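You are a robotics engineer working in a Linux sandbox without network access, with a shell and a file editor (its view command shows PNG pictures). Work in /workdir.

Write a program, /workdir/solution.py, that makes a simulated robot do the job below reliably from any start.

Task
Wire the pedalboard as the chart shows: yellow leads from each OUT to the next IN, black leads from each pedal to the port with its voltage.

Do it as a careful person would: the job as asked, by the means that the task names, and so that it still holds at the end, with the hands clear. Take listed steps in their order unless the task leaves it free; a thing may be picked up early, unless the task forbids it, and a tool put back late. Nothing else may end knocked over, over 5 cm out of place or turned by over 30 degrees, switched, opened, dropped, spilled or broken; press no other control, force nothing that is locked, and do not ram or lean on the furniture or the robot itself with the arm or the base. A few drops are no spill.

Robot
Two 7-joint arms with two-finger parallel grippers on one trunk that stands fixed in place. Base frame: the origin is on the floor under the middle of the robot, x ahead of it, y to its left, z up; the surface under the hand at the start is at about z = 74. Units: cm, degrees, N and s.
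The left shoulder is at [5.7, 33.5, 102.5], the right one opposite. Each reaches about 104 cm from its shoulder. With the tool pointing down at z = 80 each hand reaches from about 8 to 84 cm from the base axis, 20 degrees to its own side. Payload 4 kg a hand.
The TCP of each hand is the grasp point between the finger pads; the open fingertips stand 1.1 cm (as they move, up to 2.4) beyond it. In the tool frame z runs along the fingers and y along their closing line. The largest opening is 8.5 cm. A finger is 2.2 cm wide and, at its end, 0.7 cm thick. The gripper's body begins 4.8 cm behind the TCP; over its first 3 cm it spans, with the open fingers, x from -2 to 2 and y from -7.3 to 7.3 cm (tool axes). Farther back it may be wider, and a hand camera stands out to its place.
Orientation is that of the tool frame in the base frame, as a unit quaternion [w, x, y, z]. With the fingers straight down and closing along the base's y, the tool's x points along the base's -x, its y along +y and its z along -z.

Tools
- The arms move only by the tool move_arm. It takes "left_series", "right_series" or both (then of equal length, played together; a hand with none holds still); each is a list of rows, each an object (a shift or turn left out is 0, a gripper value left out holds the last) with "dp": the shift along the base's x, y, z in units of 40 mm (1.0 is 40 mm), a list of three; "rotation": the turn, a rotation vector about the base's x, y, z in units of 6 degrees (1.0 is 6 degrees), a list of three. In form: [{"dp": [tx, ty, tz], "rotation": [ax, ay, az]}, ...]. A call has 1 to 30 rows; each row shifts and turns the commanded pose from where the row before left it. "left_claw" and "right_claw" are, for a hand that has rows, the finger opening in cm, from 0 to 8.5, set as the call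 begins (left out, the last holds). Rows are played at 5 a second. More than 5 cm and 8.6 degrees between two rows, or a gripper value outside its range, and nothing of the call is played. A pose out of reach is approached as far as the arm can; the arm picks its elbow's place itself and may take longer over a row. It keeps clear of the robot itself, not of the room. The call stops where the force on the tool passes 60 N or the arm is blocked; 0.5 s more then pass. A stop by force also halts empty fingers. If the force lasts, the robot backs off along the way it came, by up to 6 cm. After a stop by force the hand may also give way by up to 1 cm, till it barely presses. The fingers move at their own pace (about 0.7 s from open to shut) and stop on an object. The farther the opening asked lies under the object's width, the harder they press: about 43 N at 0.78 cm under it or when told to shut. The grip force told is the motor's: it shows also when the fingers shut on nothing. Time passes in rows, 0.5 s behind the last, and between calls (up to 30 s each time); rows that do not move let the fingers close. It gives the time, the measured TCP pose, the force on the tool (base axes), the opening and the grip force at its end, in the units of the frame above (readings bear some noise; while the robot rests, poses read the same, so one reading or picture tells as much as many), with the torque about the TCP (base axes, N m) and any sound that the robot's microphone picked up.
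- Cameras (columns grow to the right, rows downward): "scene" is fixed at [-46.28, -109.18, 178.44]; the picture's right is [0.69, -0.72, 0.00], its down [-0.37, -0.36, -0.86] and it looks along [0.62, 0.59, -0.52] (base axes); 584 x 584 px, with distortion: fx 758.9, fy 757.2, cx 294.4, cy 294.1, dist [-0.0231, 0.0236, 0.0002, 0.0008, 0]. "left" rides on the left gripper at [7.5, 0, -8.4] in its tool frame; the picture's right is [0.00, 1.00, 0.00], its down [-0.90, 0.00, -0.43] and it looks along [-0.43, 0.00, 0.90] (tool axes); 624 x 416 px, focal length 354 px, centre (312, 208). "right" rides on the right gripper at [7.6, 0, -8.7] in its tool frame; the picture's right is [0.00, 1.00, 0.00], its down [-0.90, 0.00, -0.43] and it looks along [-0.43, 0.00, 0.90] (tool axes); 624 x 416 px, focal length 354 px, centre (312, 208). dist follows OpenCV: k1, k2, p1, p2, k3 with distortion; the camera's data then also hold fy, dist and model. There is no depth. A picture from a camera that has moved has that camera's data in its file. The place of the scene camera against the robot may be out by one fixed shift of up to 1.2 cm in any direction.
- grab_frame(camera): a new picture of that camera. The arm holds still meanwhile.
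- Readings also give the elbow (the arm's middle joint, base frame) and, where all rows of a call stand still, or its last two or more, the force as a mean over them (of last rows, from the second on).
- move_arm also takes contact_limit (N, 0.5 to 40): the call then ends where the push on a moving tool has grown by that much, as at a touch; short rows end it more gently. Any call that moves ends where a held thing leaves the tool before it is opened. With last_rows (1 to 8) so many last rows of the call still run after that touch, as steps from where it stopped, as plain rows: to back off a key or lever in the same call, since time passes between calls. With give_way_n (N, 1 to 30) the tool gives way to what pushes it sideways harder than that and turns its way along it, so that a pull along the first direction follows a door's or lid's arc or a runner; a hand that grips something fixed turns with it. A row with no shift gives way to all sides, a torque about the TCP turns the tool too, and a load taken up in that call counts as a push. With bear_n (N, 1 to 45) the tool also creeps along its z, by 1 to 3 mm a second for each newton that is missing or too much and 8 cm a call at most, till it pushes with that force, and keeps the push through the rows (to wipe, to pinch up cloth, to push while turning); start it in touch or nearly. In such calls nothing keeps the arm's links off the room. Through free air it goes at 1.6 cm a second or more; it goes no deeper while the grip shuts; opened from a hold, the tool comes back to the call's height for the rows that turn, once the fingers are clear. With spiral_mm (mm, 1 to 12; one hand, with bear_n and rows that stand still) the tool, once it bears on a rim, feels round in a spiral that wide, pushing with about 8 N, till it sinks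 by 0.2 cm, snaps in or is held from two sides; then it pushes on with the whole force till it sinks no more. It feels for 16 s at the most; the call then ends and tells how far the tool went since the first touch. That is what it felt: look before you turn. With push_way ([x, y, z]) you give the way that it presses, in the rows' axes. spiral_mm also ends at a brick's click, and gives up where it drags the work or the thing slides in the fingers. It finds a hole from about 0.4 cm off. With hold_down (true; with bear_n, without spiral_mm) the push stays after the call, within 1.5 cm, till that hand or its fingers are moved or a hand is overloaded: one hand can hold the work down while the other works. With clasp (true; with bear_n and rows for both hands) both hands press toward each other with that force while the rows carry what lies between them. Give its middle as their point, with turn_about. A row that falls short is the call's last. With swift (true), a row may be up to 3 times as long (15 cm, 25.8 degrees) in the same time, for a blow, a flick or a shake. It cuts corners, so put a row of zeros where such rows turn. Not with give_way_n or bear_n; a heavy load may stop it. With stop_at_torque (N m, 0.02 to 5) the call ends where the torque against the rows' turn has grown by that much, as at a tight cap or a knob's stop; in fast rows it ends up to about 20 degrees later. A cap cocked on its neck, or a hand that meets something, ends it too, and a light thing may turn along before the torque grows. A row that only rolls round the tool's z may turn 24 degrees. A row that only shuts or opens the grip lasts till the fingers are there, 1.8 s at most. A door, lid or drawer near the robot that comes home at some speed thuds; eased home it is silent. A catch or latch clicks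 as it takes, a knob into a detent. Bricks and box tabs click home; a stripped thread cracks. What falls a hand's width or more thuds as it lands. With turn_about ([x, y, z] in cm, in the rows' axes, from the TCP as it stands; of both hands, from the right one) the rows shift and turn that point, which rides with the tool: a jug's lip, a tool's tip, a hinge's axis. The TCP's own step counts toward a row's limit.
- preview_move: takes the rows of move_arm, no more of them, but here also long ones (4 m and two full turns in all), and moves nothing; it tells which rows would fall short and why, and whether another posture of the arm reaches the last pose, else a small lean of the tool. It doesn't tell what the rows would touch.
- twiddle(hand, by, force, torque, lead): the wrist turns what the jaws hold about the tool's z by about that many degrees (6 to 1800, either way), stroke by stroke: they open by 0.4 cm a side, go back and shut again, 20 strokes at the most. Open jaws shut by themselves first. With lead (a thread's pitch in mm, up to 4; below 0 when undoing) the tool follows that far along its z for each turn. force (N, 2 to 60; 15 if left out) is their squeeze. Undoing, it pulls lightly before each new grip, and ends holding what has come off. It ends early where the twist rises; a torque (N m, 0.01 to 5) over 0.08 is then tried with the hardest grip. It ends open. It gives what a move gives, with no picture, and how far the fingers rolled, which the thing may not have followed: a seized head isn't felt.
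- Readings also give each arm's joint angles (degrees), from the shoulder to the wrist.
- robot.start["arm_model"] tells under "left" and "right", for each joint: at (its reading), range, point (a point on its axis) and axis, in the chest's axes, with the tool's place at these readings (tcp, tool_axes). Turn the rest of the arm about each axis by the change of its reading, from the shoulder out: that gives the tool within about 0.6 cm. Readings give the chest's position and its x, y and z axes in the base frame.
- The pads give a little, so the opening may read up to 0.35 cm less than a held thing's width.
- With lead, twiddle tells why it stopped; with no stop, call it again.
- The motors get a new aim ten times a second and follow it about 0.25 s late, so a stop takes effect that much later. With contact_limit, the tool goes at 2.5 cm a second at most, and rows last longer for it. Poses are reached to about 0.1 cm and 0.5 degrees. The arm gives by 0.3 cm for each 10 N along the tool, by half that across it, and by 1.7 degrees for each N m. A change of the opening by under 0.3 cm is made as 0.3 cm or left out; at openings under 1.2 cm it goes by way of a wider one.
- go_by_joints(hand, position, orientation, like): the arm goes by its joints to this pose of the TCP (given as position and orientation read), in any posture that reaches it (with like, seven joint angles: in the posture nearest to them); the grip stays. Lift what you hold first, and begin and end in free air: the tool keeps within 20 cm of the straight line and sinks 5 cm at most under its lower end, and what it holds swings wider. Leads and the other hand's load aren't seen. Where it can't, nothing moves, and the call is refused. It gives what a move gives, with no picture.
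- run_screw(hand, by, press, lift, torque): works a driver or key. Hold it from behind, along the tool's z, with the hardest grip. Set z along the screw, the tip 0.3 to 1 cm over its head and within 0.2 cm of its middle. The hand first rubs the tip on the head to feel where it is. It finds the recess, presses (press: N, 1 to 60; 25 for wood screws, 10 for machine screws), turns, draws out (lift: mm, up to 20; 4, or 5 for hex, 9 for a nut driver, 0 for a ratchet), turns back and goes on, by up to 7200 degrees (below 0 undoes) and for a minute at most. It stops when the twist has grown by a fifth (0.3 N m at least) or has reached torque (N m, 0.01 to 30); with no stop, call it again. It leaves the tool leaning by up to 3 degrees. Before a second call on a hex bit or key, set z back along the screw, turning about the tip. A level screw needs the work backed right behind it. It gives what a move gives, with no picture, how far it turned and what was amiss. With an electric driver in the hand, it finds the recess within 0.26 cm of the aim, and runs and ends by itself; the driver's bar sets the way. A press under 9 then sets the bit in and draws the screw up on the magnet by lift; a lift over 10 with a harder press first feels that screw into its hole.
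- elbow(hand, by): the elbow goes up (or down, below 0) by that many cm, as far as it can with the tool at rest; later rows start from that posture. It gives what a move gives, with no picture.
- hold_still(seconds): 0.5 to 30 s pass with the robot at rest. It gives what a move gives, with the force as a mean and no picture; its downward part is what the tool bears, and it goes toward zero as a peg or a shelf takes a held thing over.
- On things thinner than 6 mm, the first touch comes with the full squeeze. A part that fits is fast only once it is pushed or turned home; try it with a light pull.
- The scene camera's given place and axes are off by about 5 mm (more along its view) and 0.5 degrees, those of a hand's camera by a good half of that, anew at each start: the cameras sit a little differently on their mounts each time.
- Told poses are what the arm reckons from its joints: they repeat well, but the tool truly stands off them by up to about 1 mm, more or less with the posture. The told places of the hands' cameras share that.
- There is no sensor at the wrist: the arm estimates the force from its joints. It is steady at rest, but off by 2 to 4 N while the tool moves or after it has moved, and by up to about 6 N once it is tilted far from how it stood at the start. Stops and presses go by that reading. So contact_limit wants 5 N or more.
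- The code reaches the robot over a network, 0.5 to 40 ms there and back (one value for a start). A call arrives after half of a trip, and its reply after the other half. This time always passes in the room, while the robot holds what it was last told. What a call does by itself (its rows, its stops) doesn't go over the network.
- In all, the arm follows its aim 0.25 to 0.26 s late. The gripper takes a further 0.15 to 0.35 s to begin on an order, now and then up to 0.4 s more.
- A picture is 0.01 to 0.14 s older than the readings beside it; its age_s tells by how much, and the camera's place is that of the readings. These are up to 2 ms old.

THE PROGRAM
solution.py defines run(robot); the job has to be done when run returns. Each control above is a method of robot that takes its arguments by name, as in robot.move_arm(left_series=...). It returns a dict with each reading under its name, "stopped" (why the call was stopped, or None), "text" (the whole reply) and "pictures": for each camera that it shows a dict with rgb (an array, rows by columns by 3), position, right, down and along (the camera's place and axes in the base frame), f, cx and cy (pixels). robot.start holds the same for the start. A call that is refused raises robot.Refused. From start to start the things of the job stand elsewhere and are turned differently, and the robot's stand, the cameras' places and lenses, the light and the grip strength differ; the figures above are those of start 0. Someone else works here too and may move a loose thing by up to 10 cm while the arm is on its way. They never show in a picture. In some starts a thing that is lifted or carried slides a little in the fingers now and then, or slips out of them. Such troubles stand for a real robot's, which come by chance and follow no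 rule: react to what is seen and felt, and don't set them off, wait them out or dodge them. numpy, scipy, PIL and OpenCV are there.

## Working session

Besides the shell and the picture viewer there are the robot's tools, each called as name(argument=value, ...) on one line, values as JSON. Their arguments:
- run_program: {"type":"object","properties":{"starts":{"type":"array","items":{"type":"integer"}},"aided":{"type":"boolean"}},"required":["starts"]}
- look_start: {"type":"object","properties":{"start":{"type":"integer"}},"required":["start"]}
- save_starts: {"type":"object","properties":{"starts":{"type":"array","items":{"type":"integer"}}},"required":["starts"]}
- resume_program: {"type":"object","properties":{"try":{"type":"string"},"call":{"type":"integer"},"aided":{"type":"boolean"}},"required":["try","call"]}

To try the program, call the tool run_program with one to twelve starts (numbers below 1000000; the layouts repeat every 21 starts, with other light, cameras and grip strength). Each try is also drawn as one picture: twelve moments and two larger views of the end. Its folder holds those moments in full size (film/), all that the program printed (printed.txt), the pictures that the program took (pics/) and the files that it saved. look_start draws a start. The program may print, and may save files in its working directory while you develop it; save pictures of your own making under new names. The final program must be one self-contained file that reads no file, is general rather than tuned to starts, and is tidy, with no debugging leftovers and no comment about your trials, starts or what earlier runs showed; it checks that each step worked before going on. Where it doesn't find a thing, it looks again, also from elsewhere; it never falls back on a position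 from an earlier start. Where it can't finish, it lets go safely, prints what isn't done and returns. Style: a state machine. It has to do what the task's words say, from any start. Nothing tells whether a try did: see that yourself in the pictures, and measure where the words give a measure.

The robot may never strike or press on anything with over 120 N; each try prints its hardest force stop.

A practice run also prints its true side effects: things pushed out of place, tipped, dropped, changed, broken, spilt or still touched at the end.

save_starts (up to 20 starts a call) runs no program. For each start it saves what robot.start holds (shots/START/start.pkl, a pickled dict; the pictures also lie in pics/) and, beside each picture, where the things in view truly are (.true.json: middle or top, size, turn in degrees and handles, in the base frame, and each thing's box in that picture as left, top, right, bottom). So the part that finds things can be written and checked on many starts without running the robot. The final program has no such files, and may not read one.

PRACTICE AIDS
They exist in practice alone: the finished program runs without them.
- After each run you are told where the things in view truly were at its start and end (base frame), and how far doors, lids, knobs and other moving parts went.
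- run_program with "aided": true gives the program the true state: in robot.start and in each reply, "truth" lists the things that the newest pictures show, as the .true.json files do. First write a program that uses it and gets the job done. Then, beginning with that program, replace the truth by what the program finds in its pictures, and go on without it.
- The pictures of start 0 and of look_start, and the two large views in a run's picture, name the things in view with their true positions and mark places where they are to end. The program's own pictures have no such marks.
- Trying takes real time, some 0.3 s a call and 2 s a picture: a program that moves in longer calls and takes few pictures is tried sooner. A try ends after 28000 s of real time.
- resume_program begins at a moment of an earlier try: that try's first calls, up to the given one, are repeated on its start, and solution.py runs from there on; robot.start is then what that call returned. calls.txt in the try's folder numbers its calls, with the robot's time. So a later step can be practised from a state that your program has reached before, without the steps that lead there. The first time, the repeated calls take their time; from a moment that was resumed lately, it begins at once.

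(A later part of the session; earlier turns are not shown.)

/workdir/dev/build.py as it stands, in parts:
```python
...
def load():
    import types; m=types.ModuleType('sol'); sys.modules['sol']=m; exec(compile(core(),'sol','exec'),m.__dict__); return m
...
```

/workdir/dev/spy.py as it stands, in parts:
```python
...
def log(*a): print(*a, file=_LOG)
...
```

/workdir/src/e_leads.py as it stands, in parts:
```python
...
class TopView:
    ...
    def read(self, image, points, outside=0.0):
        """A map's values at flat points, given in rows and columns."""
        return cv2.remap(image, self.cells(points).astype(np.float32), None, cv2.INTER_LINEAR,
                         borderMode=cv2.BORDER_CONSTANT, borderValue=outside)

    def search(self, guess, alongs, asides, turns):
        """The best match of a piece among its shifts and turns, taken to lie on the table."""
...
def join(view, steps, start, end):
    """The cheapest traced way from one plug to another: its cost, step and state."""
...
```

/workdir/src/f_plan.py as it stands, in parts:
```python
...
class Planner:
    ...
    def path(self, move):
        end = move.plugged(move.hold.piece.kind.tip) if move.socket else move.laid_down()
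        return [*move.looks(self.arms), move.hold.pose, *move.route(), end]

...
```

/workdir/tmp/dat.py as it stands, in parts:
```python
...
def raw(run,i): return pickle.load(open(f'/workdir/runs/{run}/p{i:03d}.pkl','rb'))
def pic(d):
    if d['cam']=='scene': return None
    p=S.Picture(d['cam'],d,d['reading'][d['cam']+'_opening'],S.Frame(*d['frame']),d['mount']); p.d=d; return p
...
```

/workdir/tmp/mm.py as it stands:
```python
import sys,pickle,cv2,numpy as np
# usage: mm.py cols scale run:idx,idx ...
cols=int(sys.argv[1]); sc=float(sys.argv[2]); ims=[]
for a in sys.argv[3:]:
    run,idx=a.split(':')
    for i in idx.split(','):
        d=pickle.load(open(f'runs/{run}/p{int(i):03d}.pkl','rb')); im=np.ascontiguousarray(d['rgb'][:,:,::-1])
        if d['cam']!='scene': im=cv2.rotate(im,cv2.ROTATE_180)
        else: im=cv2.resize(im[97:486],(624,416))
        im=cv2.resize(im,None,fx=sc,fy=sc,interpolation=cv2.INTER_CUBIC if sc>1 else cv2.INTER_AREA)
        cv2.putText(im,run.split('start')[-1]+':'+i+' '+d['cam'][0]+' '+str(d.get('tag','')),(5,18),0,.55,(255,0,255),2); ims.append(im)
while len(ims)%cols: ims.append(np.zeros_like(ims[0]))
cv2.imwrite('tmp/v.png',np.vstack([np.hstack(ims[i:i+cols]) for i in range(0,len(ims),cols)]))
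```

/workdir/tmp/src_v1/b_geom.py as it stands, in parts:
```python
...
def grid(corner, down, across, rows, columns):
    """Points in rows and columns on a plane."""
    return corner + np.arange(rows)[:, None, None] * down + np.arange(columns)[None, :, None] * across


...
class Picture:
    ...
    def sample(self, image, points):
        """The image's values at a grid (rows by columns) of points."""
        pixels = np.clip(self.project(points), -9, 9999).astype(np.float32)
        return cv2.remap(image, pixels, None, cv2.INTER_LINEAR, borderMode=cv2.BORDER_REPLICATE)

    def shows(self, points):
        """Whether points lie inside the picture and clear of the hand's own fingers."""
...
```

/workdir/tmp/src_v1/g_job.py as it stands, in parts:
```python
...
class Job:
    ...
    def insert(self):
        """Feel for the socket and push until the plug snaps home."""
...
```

run_program(starts=[0,1,3,6,7,9,15,18], aided=true)

```text
start 0: the program ran to its end; ended at 1233 s after 875 calls; force stops 0; side effects: pb lead a on the floor; pb lead b on the floor; pb lead a on the floor; pb lead b on the floor; pb lead a on the floor; pb lead b on the floor; picture: runs/017_start0/film.png
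truly, at the start (base frame, cm): patch lead middle [53.7, 21.0, 74.4]; patch plug middle [55.0, 38.3, 74.7], turned -4.0 degrees; patch plug middle [52.5, 3.7, 74.7], turned -4.0 degrees; patch lead middle [68.0, 26.3, 74.4]; patch plug middle [68.9, 43.6, 74.7], turned -3.0 degrees; patch plug middle [67.1, 8.9, 74.7], turned -3.0 degrees; patch lead middle [63.7, 23.3, 74.4]; patch plug middle [64.8, 40.6, 74.7], turned -4.0 degrees; patch plug middle [62.6, 6.0, 74.7], turned -4.0 degrees; power lead middle [67.6, -20.1, 74.3]; power plug middle [66.8, -1.7, 74.5], turned 0.0 degrees; power plug middle [65.9, -38.2, 74.6], turned -19.0 degrees; power lead middle [68.5, -35.3, 74.3]; power plug middle [68.8, -16.8, 74.6], turned 1.0 degrees; power plug middle [68.2, -53.9, 74.5], turned -1.0 degrees; power lead middle [62.8, -23.7, 74.3]
truly, at the end (base frame, cm): patch lead middle [41.6, 39.7, 0.4]; patch plug middle [39.0, 22.5, 0.7], turned 173.0 degrees; patch plug middle [45.1, 56.7, 0.7], turned 168.0 degrees; patch lead middle [47.5, -6.7, 0.6]; patch plug middle [33.9, -15.3, 0.7], turned -59.0 degrees; patch plug middle [51.8, 6.2, 0.8], turned -4.0 degrees; patch lead middle [65.0, -1.5, 76.5]; patch plug middle [70.2, 8.3, 78.1], turned -90.0 degrees; patch plug middle [70.2, -13.1, 78.1], turned 90.0 degrees; power lead middle [60.2, 2.5, 76.3]; power plug middle [69.2, 11.4, 78.1], turned 87.0 degrees; power plug middle [69.2, -6.2, 78.1], turned 90.0 degrees; power lead middle [63.0, 10.6, 76.9]; power plug middle [69.2, 23.4, 78.0], turned 94.0 degrees; power plug middle [69.2, 1.4, 78.1], turned -90.0 degrees; power lead middle [41.4, -61.2, 0.3]
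Not done: yellow lead between red OUT and blue IN.
Not done: black lead between grey 18V and green 18V.
Not done: yellow lead between green OUT and brown IN.
moves 37 setbacks 9 plugged 6 open 3 sim 1233 wall 2345

start 1: the program ran to its end; ended at 1074 s after 708 calls; force stops 0; side effects: none; picture: runs/017_start1/film.png
truly, at the start (base frame, cm): patch lead middle [68.3, 5.5, 74.4]; patch plug middle [69.2, 22.9, 74.7], turned -3.0 degrees; patch plug middle [66.9, -11.7, 74.7], turned -8.0 degrees; patch lead middle [64.5, 16.8, 74.8]; patch plug middle [67.3, 33.8, 74.7], turned -15.0 degrees; patch plug middle [64.9, -0.6, 74.7], turned 7.0 degrees; patch lead middle [59.4, 15.2, 74.4]; patch plug middle [57.1, 32.4, 74.7], turned 8.0 degrees; patch plug middle [61.7, -2.0, 74.7], turned 8.0 degrees; power lead middle [60.8, -38.5, 74.3]; power plug middle [65.4, -20.5, 74.5], turned -15.0 degrees; power plug middle [54.8, -56.1, 74.5], turned -21.0 degrees; power lead middle [58.7, -29.2, 74.5]; power plug middle [56.5, -10.9, 74.5], turned 3.0 degrees; power plug middle [61.7, -47.5, 74.6], turned 6.0 degrees; power lead middle [57.3, -29.8, 74.3]
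truly, at the end (base frame, cm): patch lead middle [60.4, -27.6, 77.0]; patch plug middle [70.2, -24.3, 78.1], turned -90.0 degrees; patch plug middle [70.2, -31.6, 78.1], turned 90.0 degrees; patch lead middle [60.5, 13.1, 76.6]; patch plug middle [70.2, 15.3, 78.1], turned -90.0 degrees; patch plug middle [70.2, 9.5, 78.1], turned 90.0 degrees; patch lead middle [62.4, -7.3, 77.1]; patch plug middle [70.2, 3.3, 78.1], turned -90.0 degrees; patch plug middle [70.2, -18.1, 78.1], turned 89.0 degrees; power lead middle [59.7, -13.5, 76.6]; power plug middle [69.2, -7.4, 78.1], turned -90.0 degrees; power plug middle [69.2, -21.2, 78.0], turned 92.0 degrees; power lead middle [60.8, 7.7, 77.0]; power plug middle [69.2, 18.4, 78.0], turned -90.0 degrees; power plug middle [69.2, -3.6, 78.0], turned 90.0 degrees; power lead middle [60.0, -2.1, 76.8]
moves 38 setbacks 11 plugged 12 open 0 sim 1074 wall 2010

start 3: the program ran to its end; ended at 1156 s after 729 calls; force stops 0; side effects: none; picture: runs/017_start3/film.png
truly, at the start (base frame, cm): patch lead middle [54.3, 18.0, 74.4]; patch plug middle [54.7, 35.3, 74.7], turned -1.0 degrees; patch plug middle [54.0, 0.6, 74.7], turned -1.0 degrees; patch lead middle [58.4, 11.6, 74.4]; patch plug middle [58.2, 29.0, 74.7], turned 0.0 degrees; patch plug middle [58.5, -5.7, 74.7], turned 0.0 degrees; patch lead middle [65.2, 4.9, 74.4]; patch plug middle [63.6, 22.2, 74.7], turned 5.0 degrees; patch plug middle [66.8, -12.4, 74.7], turned 5.0 degrees; power lead middle [54.0, -31.2, 74.3]; power plug middle [53.3, -12.6, 74.6], turned 2.0 degrees; power plug middle [54.6, -49.7, 74.6], turned 2.0 degrees; power lead middle [57.3, -33.6, 74.3]; power plug middle [57.0, -15.1, 74.6], turned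 1.0 degrees; power plug middle [57.6, -52.2, 74.6], turned 1.0 degrees; power lead middle [63.6, -35.0, 74.3]
truly, at the end (base frame, cm): patch lead middle [60.4, 13.1, 77.0]; patch plug middle [70.2, 15.3, 78.1], turned -91.0 degrees; patch plug middle [70.2, 9.5, 78.1], turned 90.0 degrees; patch lead middle [62.9, -7.3, 76.6]; patch plug middle [70.2, 3.3, 78.1], turned -90.0 degrees; patch plug middle [70.2, -18.1, 78.1], turned 90.0 degrees; patch lead middle [60.3, -27.5, 77.0]; patch plug middle [70.2, -24.3, 78.1], turned -90.0 degrees; patch plug middle [70.1, -31.6, 78.1], turned 91.0 degrees; power lead middle [67.5, 7.2, 79.7]; power plug middle [69.2, 18.4, 78.1], turned -89.0 degrees; power plug middle [69.2, -3.5, 78.2], turned 88.0 degrees; power lead middle [60.5, -2.8, 76.0]; power plug middle [69.2, 6.4, 78.1], turned -91.0 degrees; power plug middle [69.2, -11.2, 78.0], turned 91.0 degrees; power lead middle [59.7, -14.4, 76.1]
moves 36 setbacks 9 plugged 12 open 0 sim 1156 wall 2352

start 6: the program ran to its end; ended at 1403 s after 851 calls; force stops 25, the hardest at 94 N; side effects: none; picture: runs/017_start6/film.png
truly, at the start (base frame, cm): patch lead middle [26.6, 51.4, 74.4]; patch plug middle [14.7, 64.0, 74.7], turned 43.0 degrees; patch plug middle [38.5, 38.8, 74.7], turned 43.0 degrees; patch lead middle [33.6, 50.6, 74.4]; patch plug middle [21.5, 63.0, 74.7], turned 44.0 degrees; patch plug middle [45.8, 38.2, 74.7], turned 44.0 degrees; patch lead middle [37.0, 59.1, 74.4]; patch plug middle [24.4, 71.1, 74.7], turned 46.0 degrees; patch plug middle [49.5, 47.1, 74.7], turned 46.0 degrees; power lead middle [73.2, 17.9, 74.3]; power plug middle [60.3, 31.3, 74.6], turned 44.0 degrees; power plug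 middle [86.0, 4.5, 74.6], turned 44.0 degrees; power lead middle [57.9, 18.5, 74.3]; power plug middle [46.4, 33.1, 74.6], turned 39.0 degrees; power plug middle [69.9, 4.3, 74.6], turned 44.0 degrees; power lead middle [60.5, 16.6, 74.4]
truly, at the end (base frame, cm): patch lead middle [33.5, 51.9, 76.6]; patch plug middle [38.9, 60.5, 78.1], turned -45.0 degrees; patch plug middle [43.0, 56.4, 78.1], turned 135.0 degrees; patch lead middle [67.9, 10.8, 74.4]; patch plug middle [54.6, 21.9, 74.7], turned 51.0 degrees; patch plug middle [81.1, -0.6, 74.7], turned 49.0 degrees; patch lead middle [51.7, 41.6, 82.1]; patch plug middle [47.2, 51.9, 78.1], turned 136.0 degrees; patch plug middle [62.4, 36.7, 78.1], turned -49.0 degrees; power lead middle [51.8, 32.7, 76.3]; power plug middle [54.2, 43.7, 78.1], turned -46.0 degrees; power plug middle [63.9, 33.9, 78.1], turned 135.0 degrees; power lead middle [38.6, 47.5, 77.0]; power plug middle [35.8, 61.7, 78.1], turned -45.0 degrees; power plug middle [51.5, 46.4, 78.1], turned 135.0 degrees; power lead middle [44.5, 40.6, 76.8]
DEV TIME LIMIT
Not done: yellow lead between green OUT and brown IN.
moves 37 setbacks 8 plugged 10 open 1 sim 1403 wall 2573

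start 7: the program ran to its end; ended at 643 s after 473 calls; force stops 0; side effects: none; picture: runs/017_start7/film.png
truly, at the start (base frame, cm): patch lead middle [66.4, 24.6, 74.5]; patch plug middle [68.7, 41.8, 74.7], turned -6.0 degrees; patch plug middle [61.1, 8.3, 74.7], turned -26.0 degrees; patch lead middle [58.6, 11.6, 74.4]; patch plug middle [58.5, 29.0, 74.7], turned 0.0 degrees; patch plug middle [58.8, -5.7, 74.7], turned 1.0 degrees; patch lead middle [65.2, 12.8, 74.5]; patch plug middle [68.6, 29.7, 74.7], turned -15.0 degrees; patch plug middle [64.0, -4.5, 74.7], turned -1.0 degrees; power lead middle [52.5, -24.9, 74.3]; power plug middle [53.0, -6.3, 74.6], turned -2.0 degrees; power plug middle [52.0, -43.5, 74.6], turned -2.0 degrees; power lead middle [58.0, -35.2, 74.3]; power plug middle [59.8, -16.7, 74.6], turned -6.0 degrees; power plug middle [56.1, -53.7, 74.6], turned -6.0 degrees; power lead middle [62.2, -33.6, 74.3]
truly, at the end (base frame, cm): patch lead middle [60.4, 13.1, 76.6]; patch plug middle [70.2, 15.3, 78.1], turned -90.0 degrees; patch plug middle [70.2, 9.5, 78.1], turned 90.0 degrees; patch lead middle [60.4, -27.8, 77.0]; patch plug middle [70.2, -24.3, 78.1], turned -90.0 degrees; patch plug middle [70.2, -31.6, 78.1], turned 90.0 degrees; patch lead middle [62.4, -7.2, 77.1]; patch plug middle [70.2, 3.3, 78.1], turned -90.0 degrees; patch plug middle [70.2, -18.1, 78.1], turned 90.0 degrees; power lead middle [60.8, 7.7, 77.0]; power plug middle [69.2, 18.4, 78.0], turned -90.0 degrees; power plug middle [69.2, -3.6, 78.1], turned 90.0 degrees; power lead middle [60.0, -2.4, 76.7]; power plug middle [69.2, 6.4, 78.2], turned -90.0 degrees; power plug middle [69.2, -11.2, 78.1], turned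 90.0 degrees; power lead middle [59.6, -14.4, 76.5]
moves 24 setbacks 2 plugged 12 open 0 sim 643 wall 1165

start 9: the program ran to its end; ended at 742 s after 509 calls; force stops 0; side effects: none; picture: runs/017_start9/film.png
truly, at the start (base frame, cm): patch lead middle [55.2, 28.3, 74.4]; patch plug middle [54.6, 45.6, 74.7], turned 2.0 degrees; patch plug middle [55.7, 11.0, 74.7], turned 2.0 degrees; patch lead middle [59.1, 22.9, 74.4]; patch plug middle [59.1, 40.3, 74.7], turned 0.0 degrees; patch plug middle [59.1, 5.5, 74.7], turned 0.0 degrees; patch lead middle [65.6, 22.3, 74.4]; patch plug middle [68.3, 39.4, 74.7], turned -9.0 degrees; patch plug middle [62.9, 5.2, 74.7], turned -9.0 degrees; power lead middle [64.0, -30.9, 74.4]; power plug middle [68.1, -12.8, 74.5], turned -11.0 degrees; power plug middle [60.3, -49.2, 74.5], turned -11.0 degrees; power lead middle [56.9, -15.4, 74.3]; power plug middle [53.8, 2.8, 74.6], turned 10.0 degrees; power plug middle [60.1, -33.8, 74.6], turned 10.0 degrees; power lead middle [64.4, -23.4, 74.3]
truly, at the end (base frame, cm): patch lead middle [60.4, 23.1, 76.7]; patch plug middle [70.2, 25.3, 78.1], turned -91.0 degrees; patch plug middle [70.2, 19.5, 78.1], turned 90.0 degrees; patch lead middle [62.4, 2.7, 77.1]; patch plug middle [70.2, 13.3, 78.1], turned -90.0 degrees; patch plug middle [70.2, -8.1, 78.1], turned 90.0 degrees; patch lead middle [54.1, -14.1, 74.1]; patch plug middle [70.2, -14.3, 78.1], turned -90.0 degrees; patch plug middle [45.0, -13.9, 61.6], turned -101.0 degrees; power lead middle [49.2, 0.6, 66.0]; power plug middle [60.3, -1.4, 74.6], turned -102.0 degrees; power plug middle [47.4, 1.4, 48.7], turned -131.0 degrees; power lead middle [60.7, 17.4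, 77.1]; power plug middle [69.2, 28.4, 78.1], turned -90.0 degrees; power plug middle [69.2, 6.4, 78.1], turned 90.0 degrees; power lead middle [60.0, 8.1, 76.9]
Not done: black lead between grey 18V and green 18V.
Not done: yellow lead between green OUT and brown IN.
moves 24 setbacks 6 plugged 9 open 2 sim 742 wall 1322

start 15: the program ran to its end; ended at 1365 s after 836 calls; force stops 0; side effects: none; picture: runs/017_start15/film.png
truly, at the start (base frame, cm): patch lead middle [68.5, 12.3, 74.4]; patch plug middle [66.9, 29.5, 74.7], turned 4.0 degrees; patch plug middle [70.0, -5.0, 74.7], turned 3.0 degrees; patch lead middle [57.0, 6.0, 74.4]; patch plug middle [54.3, 23.1, 74.7], turned 9.0 degrees; patch plug middle [59.7, -11.2, 74.7], turned 9.0 degrees; patch lead middle [66.3, 1.5, 74.4]; patch plug middle [69.1, 18.6, 74.7], turned -12.0 degrees; patch plug middle [64.3, -15.8, 74.7], turned -5.0 degrees; power lead middle [57.8, -50.4, 74.3]; power plug middle [56.8, -31.8, 74.6], turned 3.0 degrees; power plug middle [58.7, -68.9, 74.6], turned 3.0 degrees; power lead middle [58.6, -39.9, 74.3]; power plug middle [57.2, -21.4, 74.6], turned 4.0 degrees; power plug middle [60.0, -58.4, 74.6], turned 4.0 degrees; power lead middle [66.1, -33.5, 74.3]
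truly, at the end (base frame, cm): patch lead middle [60.5, 3.1, 76.5]; patch plug middle [70.2, 5.3, 78.1], turned -90.0 degrees; patch plug middle [70.2, -0.5, 78.1], turned 90.0 degrees; patch lead middle [62.5, -17.3, 77.0]; patch plug middle [70.2, -6.7, 78.1], turned -90.0 degrees; patch plug middle [70.2, -28.1, 78.1], turned 89.0 degrees; patch lead middle [60.4, -37.6, 77.0]; patch plug middle [70.2, -34.3, 78.1], turned -90.0 degrees; patch plug middle [70.2, -41.6, 78.1], turned 90.0 degrees; power lead middle [60.9, -2.7, 76.8]; power plug middle [69.2, 8.4, 78.1], turned -89.0 degrees; power plug middle [69.2, -13.6, 78.1], turned 90.0 degrees; power lead middle [59.7, -25.0, 76.3]; power plug middle [69.2, -31.2, 78.0], turned 89.0 degrees; power plug middle [69.2, -17.4, 78.1], turned -90.0 degrees; power lead middle [60.2, -11.7, 76.6]
moves 35 setbacks 4 plugged 12 open 0 sim 1365 wall 2556

start 18: the program ran to its end; ended at 873 s after 554 calls; force stops 0; side effects: none; picture: runs/017_start18/film.png
truly, at the start (base frame, cm): patch lead middle [66.4, 20.2, 74.7]; patch plug middle [63.3, 37.3, 74.7], turned -169.0 degrees; patch plug middle [69.2, 3.1, 74.7], turned -172.0 degrees; patch lead middle [64.3, 20.3, 74.6]; patch plug middle [69.0, 37.0, 74.7], turned -10.0 degrees; patch plug middle [57.1, 4.5, 74.7], turned -27.0 degrees; patch lead middle [61.0, 16.2, 74.4]; patch plug middle [58.2, 33.3, 74.7], turned 5.0 degrees; patch plug middle [64.5, -0.8, 74.7], turned 11.0 degrees; power lead middle [55.1, -24.9, 74.3]; power plug middle [54.1, -6.4, 74.6], turned 3.0 degrees; power plug middle [56.1, -43.5, 74.6], turned 3.0 degrees; power lead middle [59.4, -29.1, 74.3]; power plug middle [58.7, -10.5, 74.6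], turned 2.0 degrees; power plug middle [60.1, -47.6, 74.6], turned 2.0 degrees; power lead middle [65.2, -38.5, 74.3]
truly, at the end (base frame, cm): patch lead middle [60.4, 13.2, 76.7]; patch plug middle [70.2, 15.3, 78.1], turned -90.0 degrees; patch plug middle [70.2, 9.5, 78.1], turned 90.0 degrees; patch lead middle [62.5, -7.2, 77.1]; patch plug middle [70.2, 3.3, 78.1], turned -89.0 degrees; patch plug middle [70.2, -18.1, 78.1], turned 90.0 degrees; patch lead middle [60.4, -27.6, 77.0]; patch plug middle [70.2, -24.3, 78.1], turned -90.0 degrees; patch plug middle [70.2, -31.6, 78.1], turned 90.0 degrees; power lead middle [60.8, 7.6, 77.1]; power plug middle [69.2, 18.4, 78.0], turned -90.0 degrees; power plug middle [69.2, -3.6, 78.1], turned 90.0 degrees; power lead middle [59.7, -13.9, 76.2]; power plug middle [69.2, -7.4, 78.0], turned -90.0 degrees; power plug middle [69.2, -21.2, 78.0], turned 90.0 degrees; power lead middle [60.1, -2.4, 76.8]
moves 27 setbacks 3 plugged 12 open 0 sim 873 wall 1664
```

```bash
cd /workdir; cat > tmp/br.py <<'E'
import sys,re
# one line per move: number, hand, kind, place, hold, goal, remarks
for run in sys.argv[1:]:
    print('==',run); out=[]
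    for l in open(f'/workdir/runs/{run}/log.txt'):
        m=re.match(r'MOVE (\d+) (\w)\w+ (\w)\w+ (.*?)\((\S+) (\S+) \S+ y(\S+) p\S+ m(\S+)\) tilt(\S+) turn(\S+) roll(\S+) -> (.*?) ?(\(.*)?$',l)
        if m:
            n,h,k,ty,u,v,y,mt,t,tu,ro,goal,st=m.groups()
            out.append('%s %s%s%s(%.0f,%.0f,y%s)%s%s%s>%s'%(n,h,k.upper(),{'Plug':'','Piece':'c'}.get(ty,'@'),float(u),float(v),y,'t'+t if float(t) else '','T'*(abs(float(tu))>1),'R'*(abs(float(ro))>1),goal.replace(' ','') if goal!='lay' else st[st.rfind('('):].replace(' ',',')))
        elif out:
            if 'SETBACK' in l: out[-1]+=' !'+l.split()[0]
            elif 'ok=False' in l: out[-1]+=' ?'
            elif 'heard' in l and 'pop' in l: out[-1]+=' POP'
            elif 'heard' in l and 'thud' in l: out[-1]+=' THUD'
            elif 'STOP' in l and 'contact_limit' not in l and 'bear_n' not in l: out[-1]+=' STOP'
            elif 'spiral' in l or ("'bear_n': 9" in l): out[-1]+=' spi'
            elif 'bear_n' in l: out[-1]+=' rock'
            elif l.startswith(('Trace','TIME','NOTE')): out[-1]+=' '+l.strip()[:60]
    print(' | '.join(out))
E
python3 tmp/br.py 017_start7 017_start18 017_start9 017_start0
```

```text
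== 017_start7
1 rB(-15,-47,y-96)>(-16,-53,y-97) | 2 rB(-9,-45,y-92)>(-9,-55,y-91) | 3 rY(-12,2,y-90)>(-12,-58,y-90) | 4 rY(-7,3,y-90)t6>greenIN | 5 lY(-7,26,y73)>(-10,50,y85) | 6 lY(-9,15,y73)t12>blueOUT spi | 7 lY(-12,17,y-91)t12>blueIN spi | 8 lY(-16,40,y90)t12>redOUT rock rock | 9 lB(-18,0,y87)t12>red9V spi | 10 rB(-16,-4,y-91)t12>grey9V | 11 rB(-12,-17,y84)t20>blue12V | 12 rB(-12,-18,y-92)R>(-16,-17,y-103) STOP !CARRY | 13 rB(-15,-17,y-95)t12>grey12V | 14 rY(-9,-43,y-85)R>(-16,-58,y-100) | 15 rB(-8,-19,y91)t12>grey18V rock | 16 rB(-11,-32,y-80)R>(-16,-31,y-103) !LOOK | 17 rBc(-10,-16,y-102)>(-14,-13,y-102) | 18 rBc(-13,-22,y-81)t24>(-9,-22,y-87) | 19 rB(-10,-32,y-87)t12>green18V | 20 rY(-11,-26,y84)t20>greenOUT | 21 rYc(-19,-35,y-105)>(-10,-40,y-91) | 22 rY(-10,-42,y-76)t20>brownIN
== 017_start18
1 rB(-11,-39,y-88)>(-10,-54,y-88) | 2 rBc(-6,-44,y-93)>(-7,-49,y-94) | 3 lY(-2,44,y80)>(-7,54,y99) | 4 rY(-6,9,y-80)>(-13,-54,y-91) | 5 lY(-13,31,y95)>(-13,53,y94) | 6 rY(-10,6,y86)t12>blueOUT spi rock | 7 rY(-17,-12,y-90)R>(-9,-15,y-87) | 8 rY(-10,-12,y-71)t12>greenIN spi | 9 lY(-10,20,y-84)t12>blueIN rock rock rock !SEAT | 10 lY@(-2,18,y0)t12>blueIN | 11 lY(-18,41,y97)t12>redOUT spi | 12 lB(-17,2,y92)t12>red9V spi | 13 rB(-16,-2,y-90)t12>grey9V spi | 14 rB(-5,-17,y85)R>(-7,-15,y90) | 15 rB(-7,-15,y87)t20>blue12V spi rock rock rock !SEAT | 16 lBc(-10,15,y51)t-12>(-14,7,y97) | 17 lB(-11,15,y73)R>(-16,15,y105) | 18 lB(-16,16,y98)t12>blue12V spi | 19 rB(-9,-14,y-73)t12>grey12V spi | 20 rB(-12,-17,y91)t12>grey18V | 21 rB(-12,-28,y-83)R>(-9,-30,y-88) | 22 rB(-9,-29,y-82)t12>green18V spi !SEAT | 23 rB(-5,-18,y-22)t20>green18V spi | 24 rY(-15,-20,y100)t20>greenOUT rock | 25 rY(-19,-39,y-97)t20>brownIN rock rock
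== 017_start9
1 rB(-6,-43,y-89)>(-8,-52,y-91) | 2 rY(-8,5,y-99)t-12>(-16,-56,y-94) | 3 rY(-13,-2,y-88)t12>greenIN spi | 4 lY(-16,42,y89)>(-16,55,y94) | 5 lY(-14,15,y85)t12>blueOUT rock rock !SEAT | 6 lY@(-3,12,y0)t12>blueOUT rock rock !SEAT | 7 lY(-9,15,y56)t20>blueOUT | 8 lY(-16,22,y-91)t12>blueIN | 9 lY(-20,41,y104)t12>redOUT | 10 lB(-17,1,y100)t12>red9V spi | 11 rY(-16,-31,y-91)>(-16,-53,y-94) | 12 lB(-13,-4,y-95)t12>grey9V | 13 rBc(-8,-40,y71)t24>(-16,-27,y71) !CARRY | 14 rBc(-9,-21,y23)>(-16,1,y23) ? | 15 rB(-6,-15,y90)>(-14,-4,y98) ? | 16 lB(-13,-4,y95)t12>blue12V !LOOK ? | 17 lB(-13,-4,y94)t6>blue12V !LOOK ? | 18 lBc(-13,-8,y94)>(-14,5,y98) ? | 19 lB(-15,10,y99)t20>blue12V ? | 20 lB(-13,-14,y-83)t12>grey12V ? | 21 rY(-14,-21,y83)t20>greenOUT spi rock ? | 22 rYc(-19,-16,y-174)t12T>(-2,-40,y-174) !LOOK ? ?
== 017_start0
1 rB(-7,-40,y-87)t-34>(-14,-53,y-96) | 2 rB(-5,-36,y-111)t-24>(-9,-53,y-96) | 3 lY(-2,45,y87)>(-10,52,y101) | 4 lY(-8,9,y-93)t28>greenIN rock ? | 5 rYc(-15,20,y-85)t-24>(-9,-44,y-85) ? | 6 rY(-12,-36,y-86)R>(-14,14,y99) !LOOK ? | 7 rYc(-13,-20,y240)t24T>(-14,32,y240) STOP !CARRY ? | 8 lYc(-20,-7,y156)T>(-4,11,y156) !CARRY THUD ? | 9 lY(-13,15,y138)T>(-9,16,y88) ? | 10 lY(-10,17,y112)t12>blueOUT spi ? | 11 rY(-18,-26,y130)TR>(-15,5,y86) THUD ? | 12 lYc(-4,13,y25)t12>(-13,19,y117) !LOOK ? | 13 lYc(-7,11,y47)>(-11,10,y120) POP ? | 14 lY(-9,16,y58)t12>blueOUT ? | 15 rBc(-1,-39,y91)t24>(-16,-12,y91) ? | 16 rBc(-7,-21,y43)>(-12,-8,y97) !GRASP ? | 17 rBc(-5,-20,y51)t24>(-13,-3,y97) ? | 18 rB(-11,-34,y-87)>(-8,-49,y-84) ? | 19 lB(-10,-9,y100)t-24>(-14,25,y94) THUD ? | 20 rB(-16,-11,y-99)R>(-9,-25,y-83) ? | 21 lB(-13,9,y112)t12>red9V ? | 22 lB(-12,-4,y-78)t12>grey9V ? | 23 lBc(-14,3,y64)>(-14,7,y93) ? | 24 lBc(-15,7,y82)>(-15,3,y92) ? | 25 lBc(-15,5,y65)>(-15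,12,y93) ? | 26 lBc(-14,15,y45)>(-8,11,y79) ? | 27 lBc(-14,5,y52)>(-15,17,y52) ? | 28 rB(-18,-6,y-71)t12>grey12V spi ? | 29 lB(-5,25,y72)t12>blue12V !LOOK ? | 30 lB(-5,25,y72)t20>blue12V POP rock rock rock !SEAT ? | 31 lYc(-6,11,y69)>(-12,16,y119) STOP !CARRY POP ? | 32 lY(-13,13,y44)t12>blueOUT spi ? | 33 lB(-5,24,y48)t12>red9V STOP !CARRY ? | 34 lB(-9,26,y58)t20>red9V ? | 35 lB(-5,15,y-5)t6>blue12V spi ? ?
```

```bash
cd /workdir; python3 tmp/lg.py 017_start0 4-5 | cut -c1-190
```

```text
MOVE 4 left yellow Plug(-8.08 9.34 0.70 y-93 p0 m0.98) tilt28 turn0 roll0 -> green IN (-14 -1 y-90) (-14 -4 y-90) (-8 -11 y0) (-6 -11 y0)
#77 t=121.0 l[-14.58 15.82 14.43] [-94 28 0] op2.19 F[0 0 0] r[-28.79 -41.82 36.04] [1 5 0] op1.95 F[0 0 0]
#78 pic 28 left LOOK
#79 t=122.3 l[-7.76 12.64 9.05] [-94 28 0] op2.19 F[-1 0 0] r[-28.77 -41.8 36.03] [0 5 0] op1.95 F[1 0 0]
#80 pic 29 left LOOK
   seen Plug(-8.03 9.16 0.70 y-94 p0 m0.98)
#81 t=123.9 l[-7.89 10.45 4.29] [-94 28 0] op2.19 F[-2 0 1]
#82 t=126.7 l[-7.99 10.48 2.71] [-93 28 0] op2.25 F[0 -2 3] {cl: 6.0} STOP stopped in row 11 (left hand): touch
#83 t=127.4 l[-7.97 10.45 2.8 ] [-94 28 0] op2.19 F[1 -2 1]
#84 t=128.5 l[-7.95 10.48 2.81] [-93 28 0] op1.41 F[0 -3 2]
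#85 t=133.2 l[-7.36 -11.11 6.11] [0 28 0] op1.41 F[-1 -1 -2]
#86 pic 30 left ENTER
#87 t=134.9 l[-6.5 -10.86 6.16] [0 28 0] op1.41 F[-2 -2 0]
#88 t=136.6 l[-4.83 -10.88 6.12] [0 28 0] op1.41 F[-3 -2 0] {cl: 7.0}
#89 t=138.1 l[-3.87 -10.92 6.09] [0 27 0] op1.41 F[-10 0 3] {cl: 14.0}
#90 t=140.0 l[-3.51 -10.97 6.09] [0 26 1] op1.35 F[-5 -2 0] {cl: 22.0} STOP stopped in row 7 (left hand): touch
#91 t=142.1 l[-2.93 -11. 6.08] [0 25 1] op1.35 F[-13 3 4] {bear: 18.0}
#92 t=144.0 l[-2.32 -11. 6.08] [0 25 1] op1.35 F[-5 -1 2] {cl: 22.0} STOP stopped in row 5 (left hand): touch ['heard: snap']
#93 t=145.1 l[-2.17 -10.99 6.03] [0 26 1] op2.25 F[-1 -4 -1]
#94 t=146.8 l[-4.28 -10.99 15.05] [0 26 1] op2.25 F[0 -4 0]
#95 t=150.3 l[-28.56 46.01 36.04] [0 5 0] op2.25 F[0 -3 0] r[-3.56 -10.99 18.71] [0 12 0] op1.95 F[0 2 1]
#96 pic 31 right INSPECT
   plugged {} 1
#97 t=152.5 l[-24.97 18.74 40.97] [0 8 0] op2.25 F[-1 -2 0] r[-25. -27.21 41.02] [0 8 0] op1.95 F[0 1 -2]
#98 pic 32 left SURVEY
#99 pic 33 right SURVEY
#100 t=155.4 l[-24.92 27.75 40.99] [0 8 -1] op2.25 F[1 -3 0] r[-24.91 -18.49 41.06] [0 8 0] op1.95 F[1 0 -1]
#101 pic 34 left SURVEY
#102 pic 35 right SURVEY
#103 t=160.4 l[-25.02 6.82 40.96] [0 8 0] op2.25 F[0 -2 1] r[-25. -39.03 40.95] [0 8 0] op1.95 F[-3 -1 1]
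#104 pic 36 left SURVEY
#105 pic 37 right SURVEY
S4 edges [-21.   57.3 -62.3] ok=False
      yellow green IN(-1.55 -10.95 4.10 y0 p0 m1.00) Plug(-13.22 14.51 0.70 y80 p0 m0.90)
      yellow Plug(-18.23 6.91 0.70 y-94 p0 m0.98) Plug(-15.34 39.68 0.27 y80 p0 m0.00)
      yellow Plug(-12.76 8.32 0.70 y-73 p0 m0.89) Plug(-13.80 40.83 0.27 y83 p0 m0.00)
      black Plug(-9.15 -16.47 0.55 y84 p0 m0.95) Plug(-13.41 -53.32 0.55 y-98 p0 m0.94)
      black Plug(-8.88 -53.50 0.55 y-101 p0 m0.94) Plug(-3.65 -18.04 0.55 y80 p0 m0.84)
      black Plug(-2.44 -15.17 0.55 y74 p0 m0.78) Plug(-2.53 -51.86 0.55 y-90 p0 m0.95)
#106 t=166.1 go_b l[-25.01 6.86 40.93] [0 8 0] op2.25 F[-2 -3 2]
MOVE 5 right yellow Piece(-14.76 20.50 0.27 y-85 p0 m1.00) tilt-24 turn0 roll0 -> lay (-9 9 y-85) (-9 -44 y-85)
#108 t=169.5 l[-28.58 46.19 36.15] [0 5 0] op2.25 F[-1 -2 0] r[-21.37 14.87 14.79] [-84 -24 0] op1.47 F[1 0 3]
#109 pic 38 right LOOK
#110 t=170.7 l[-28.59 46.18 36.08] [0 5 0] op2.25 F[-1 -2 0] r[-14.38 17.46 9.26] [-85 -24 0] op1.47 F[1 -1 2]
#111 pic 39 right LOOK
   seen Piece(-14.90 20.51 0.27 y-85 p0 m0.98)
#112 t=172.0 r[-14.89 19.61 4.22] [-85 -24 0] op1.47 F[0 0 3]
#113 t=174.8 r[-14.72 19.71 2.65] [-85 -24 0] op1.47 F[0 -1 4] {cl: 6.0} STOP stopped in row 10 (right hand): touch
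#114 t=175.5 r[-14.73 19.69 2.75] [-85 -24 0] op1.47 F[0 -1 2]
#115 t=176.8 r[-14.73 19.69 2.75] [-85 -24 0] op0.36 F[0 -1 2]
#116 t=182.5 r[-9.37 -44.9 8.43] [-85 -24 0] op0.36 F[2 2 2]
#117 t=183.8 r[-9.38 -44.87 3.89] [-85 -24 0] op0.36 F[2 3 3]
#118 t=184.9 r[-9.45 -44.84 3.86] [-85 -24 0] op1.35 F[1 1 3]
#119 t=186.6 r[-11.48 -44.86 12.95] [-85 -24 0] op1.35 F[0 1 2]
#120 t=189.7 l[-25.05 18.73 40.98] [0 8 0] op2.25 F[0 -3 -1] r[-24.94 -27.38 40.97] [0 8 0] op1.35 F[0 -1 1]
#121 pic 40 left SURVEY
#122 pic 41 right SURVEY
#123 t=193.0 l[-24.94 27.66 40.95] [0 8 0] op2.25 F[1 -2 1] r[-25.06 -18.15 41.01] [0 8 0] op1.35 F[1 0 0]
#124 pic 42 left SURVEY
#125 pic 43 right SURVEY
#126 t=197.8 l[-25.04 6.85 41.05] [0 8 0] op2.25 F[-1 -1 2] r[-24.91 -39.17 41.03] [0 8 0] op1.35 F[-1 1 0]
#127 pic 44 left SURVEY
#128 pic 45 right SURVEY
S5 edges [-21.   57.3 -62.3] ok=False
      yellow Plug(-18.25 6.88 0.70 y-95 p0 m0.98) Plug(-16.14 39.43 0.70 y87 p0 m0.97)
      yellow Plug(-14.06 -24.21 0.70 y107 p0 m0.87) Plug(-20.08 -45.96 0.70 y-163 p0 m0.98)
      yellow Plug(-11.81 -35.85 0.70 y-86 p0 m0.73) green IN(-1.55 -10.95 4.10 y0 p0 m1.00)
      black Plug(-13.50 -53.28 0.55 y-98 p0 m0.93) Plug(-20.39 -18.32 0.55 y125 p0 m0.95)
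      black Plug(-1.37 -16.52 0.55 y102 p0 m0.84) Plug(-8.68 -52.37 0.55 y-105 p0 m0.95)
      black Plug(-2.55 -51.76 0.55 y-89 p0 m0.94) Plug(-0.50 -14.92 0.17 y91 p0 m0.00)
```

```bash
cd /workdir; python3 tmp/mm.py 2 1 017_start0:32,33,40,41
```

```text
(no output)
```

View /workdir/tmp/v.png

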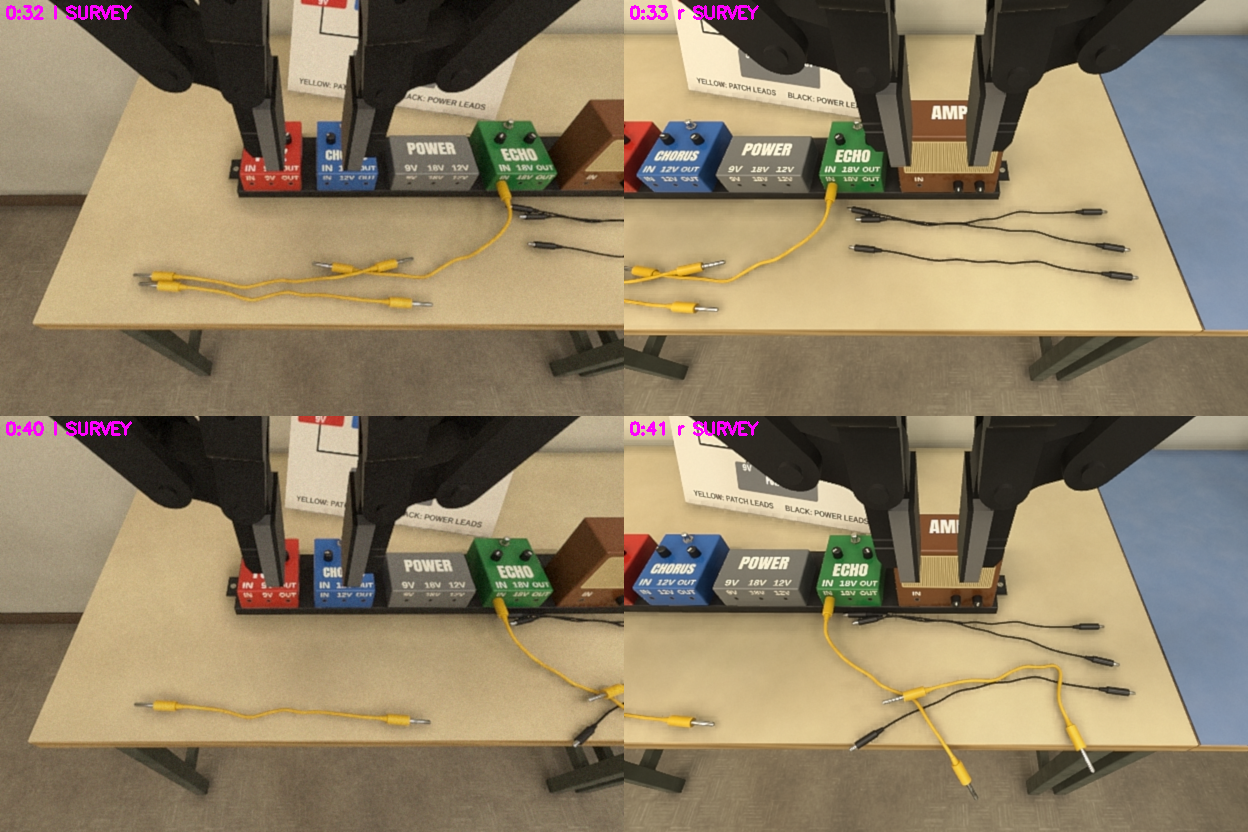

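```bash
cd /workdir; cat > tmp/sv.py <<'E'
"""sv.py run:move,move ... : stitched top views of the survey BEFORE each move, with the traced leads and the move"""
import sys,re; sys.path.insert(0,'/workdir/tmp')
from dat import *
ims=[]
for a in sys.argv[1:]:
    run,ms=a.split(':'); L=open(f'/workdir/runs/{run}/log.txt').read().split('\n')
    for m in ms.split(','):
        i=next((i for i,l in enumerate(L) if l.startswith(f'MOVE {m} ')),len(L)-1); j=max(k for k in range(i) if re.match(r'S\d+ ',L[k])); n=int(L[j].split()[0][1:])
        k=j-1; idx=[]
        while not re.match(r'(LET_GO|INSPECT|READ_CHART|PLAN) ->',L[k]):
            g=re.search(r'pic (\d+) \w+ SURVEY',L[k]); idx+=[int(g[1])] if g else []; k-=1
        P=[pic(raw(run,x)) for x in sorted(idx)[:2]]; D=pickle.load(open(f'/workdir/runs/{run}/s{n:03d}.pkl','rb')); v0=D['sockets']['grey','18V'][1]
        c=1/6.2; pts=S.grid(np.array([5,v0+60,0.4]),-c*S.INWARD,-c*S.LEFTWARD,int(34/c),int(124/c)); im=np.zeros(pts.shape[:2]+(3,),np.float32)
        for p in P:
            sel=(p.shows(pts)&((pts[...,1]>v0-4)==(p.hand=='left')))|(p.shows(pts)&(im.sum(-1)==0)); im[sel]=p.sample(p.rgb,pts)[sel]
        im=np.ascontiguousarray(im[...,::-1].astype(np.uint8)); C=lambda p:(int((v0+60-p[1])/c),int((5-p[0])/c))
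        for q,l in enumerate(D['leads']):
            col=[(255,0,0),(0,150,0),(0,0,255)][q%3]
            for p in l['course'][::2]: cv2.circle(im,C(p),1,col,-1)
            for p in l['plugs']: cv2.circle(im,C(p['middle']),9 if p['match'] else 4,col,1)
        g=re.match(r'MOVE.*?\((\S+) (\S+) .*',L[i])
        if g:
            st=re.findall(r'\((\S+) (\S+) y\S+\)',L[i]); path=[(float(g[1]),float(g[2]))]+[(float(a),float(b)) for a,b in st]
            for a,b in zip(path,path[1:]): cv2.arrowedLine(im,C(a),C(b),(255,0,255),1,tipLength=5/max(np.hypot(*np.subtract(C(a),C(b))),5))
        cv2.putText(im,run.split('start')[1]+':'+m+' p%d'%min(idx),(4,14),0,.5,(255,0,255),2); ims.append(im)
while len(ims)%2: ims.append(ims[0]*0)
cv2.imwrite('/workdir/tmp/v.png',np.vstack([np.hstack(ims[i:i+2]) for i in range(0,len(ims),2)]))
E
python3 tmp/sv.py 017_start9:3,11,12,13,14,15,16,19,21,22
```

```text
(no output)
```

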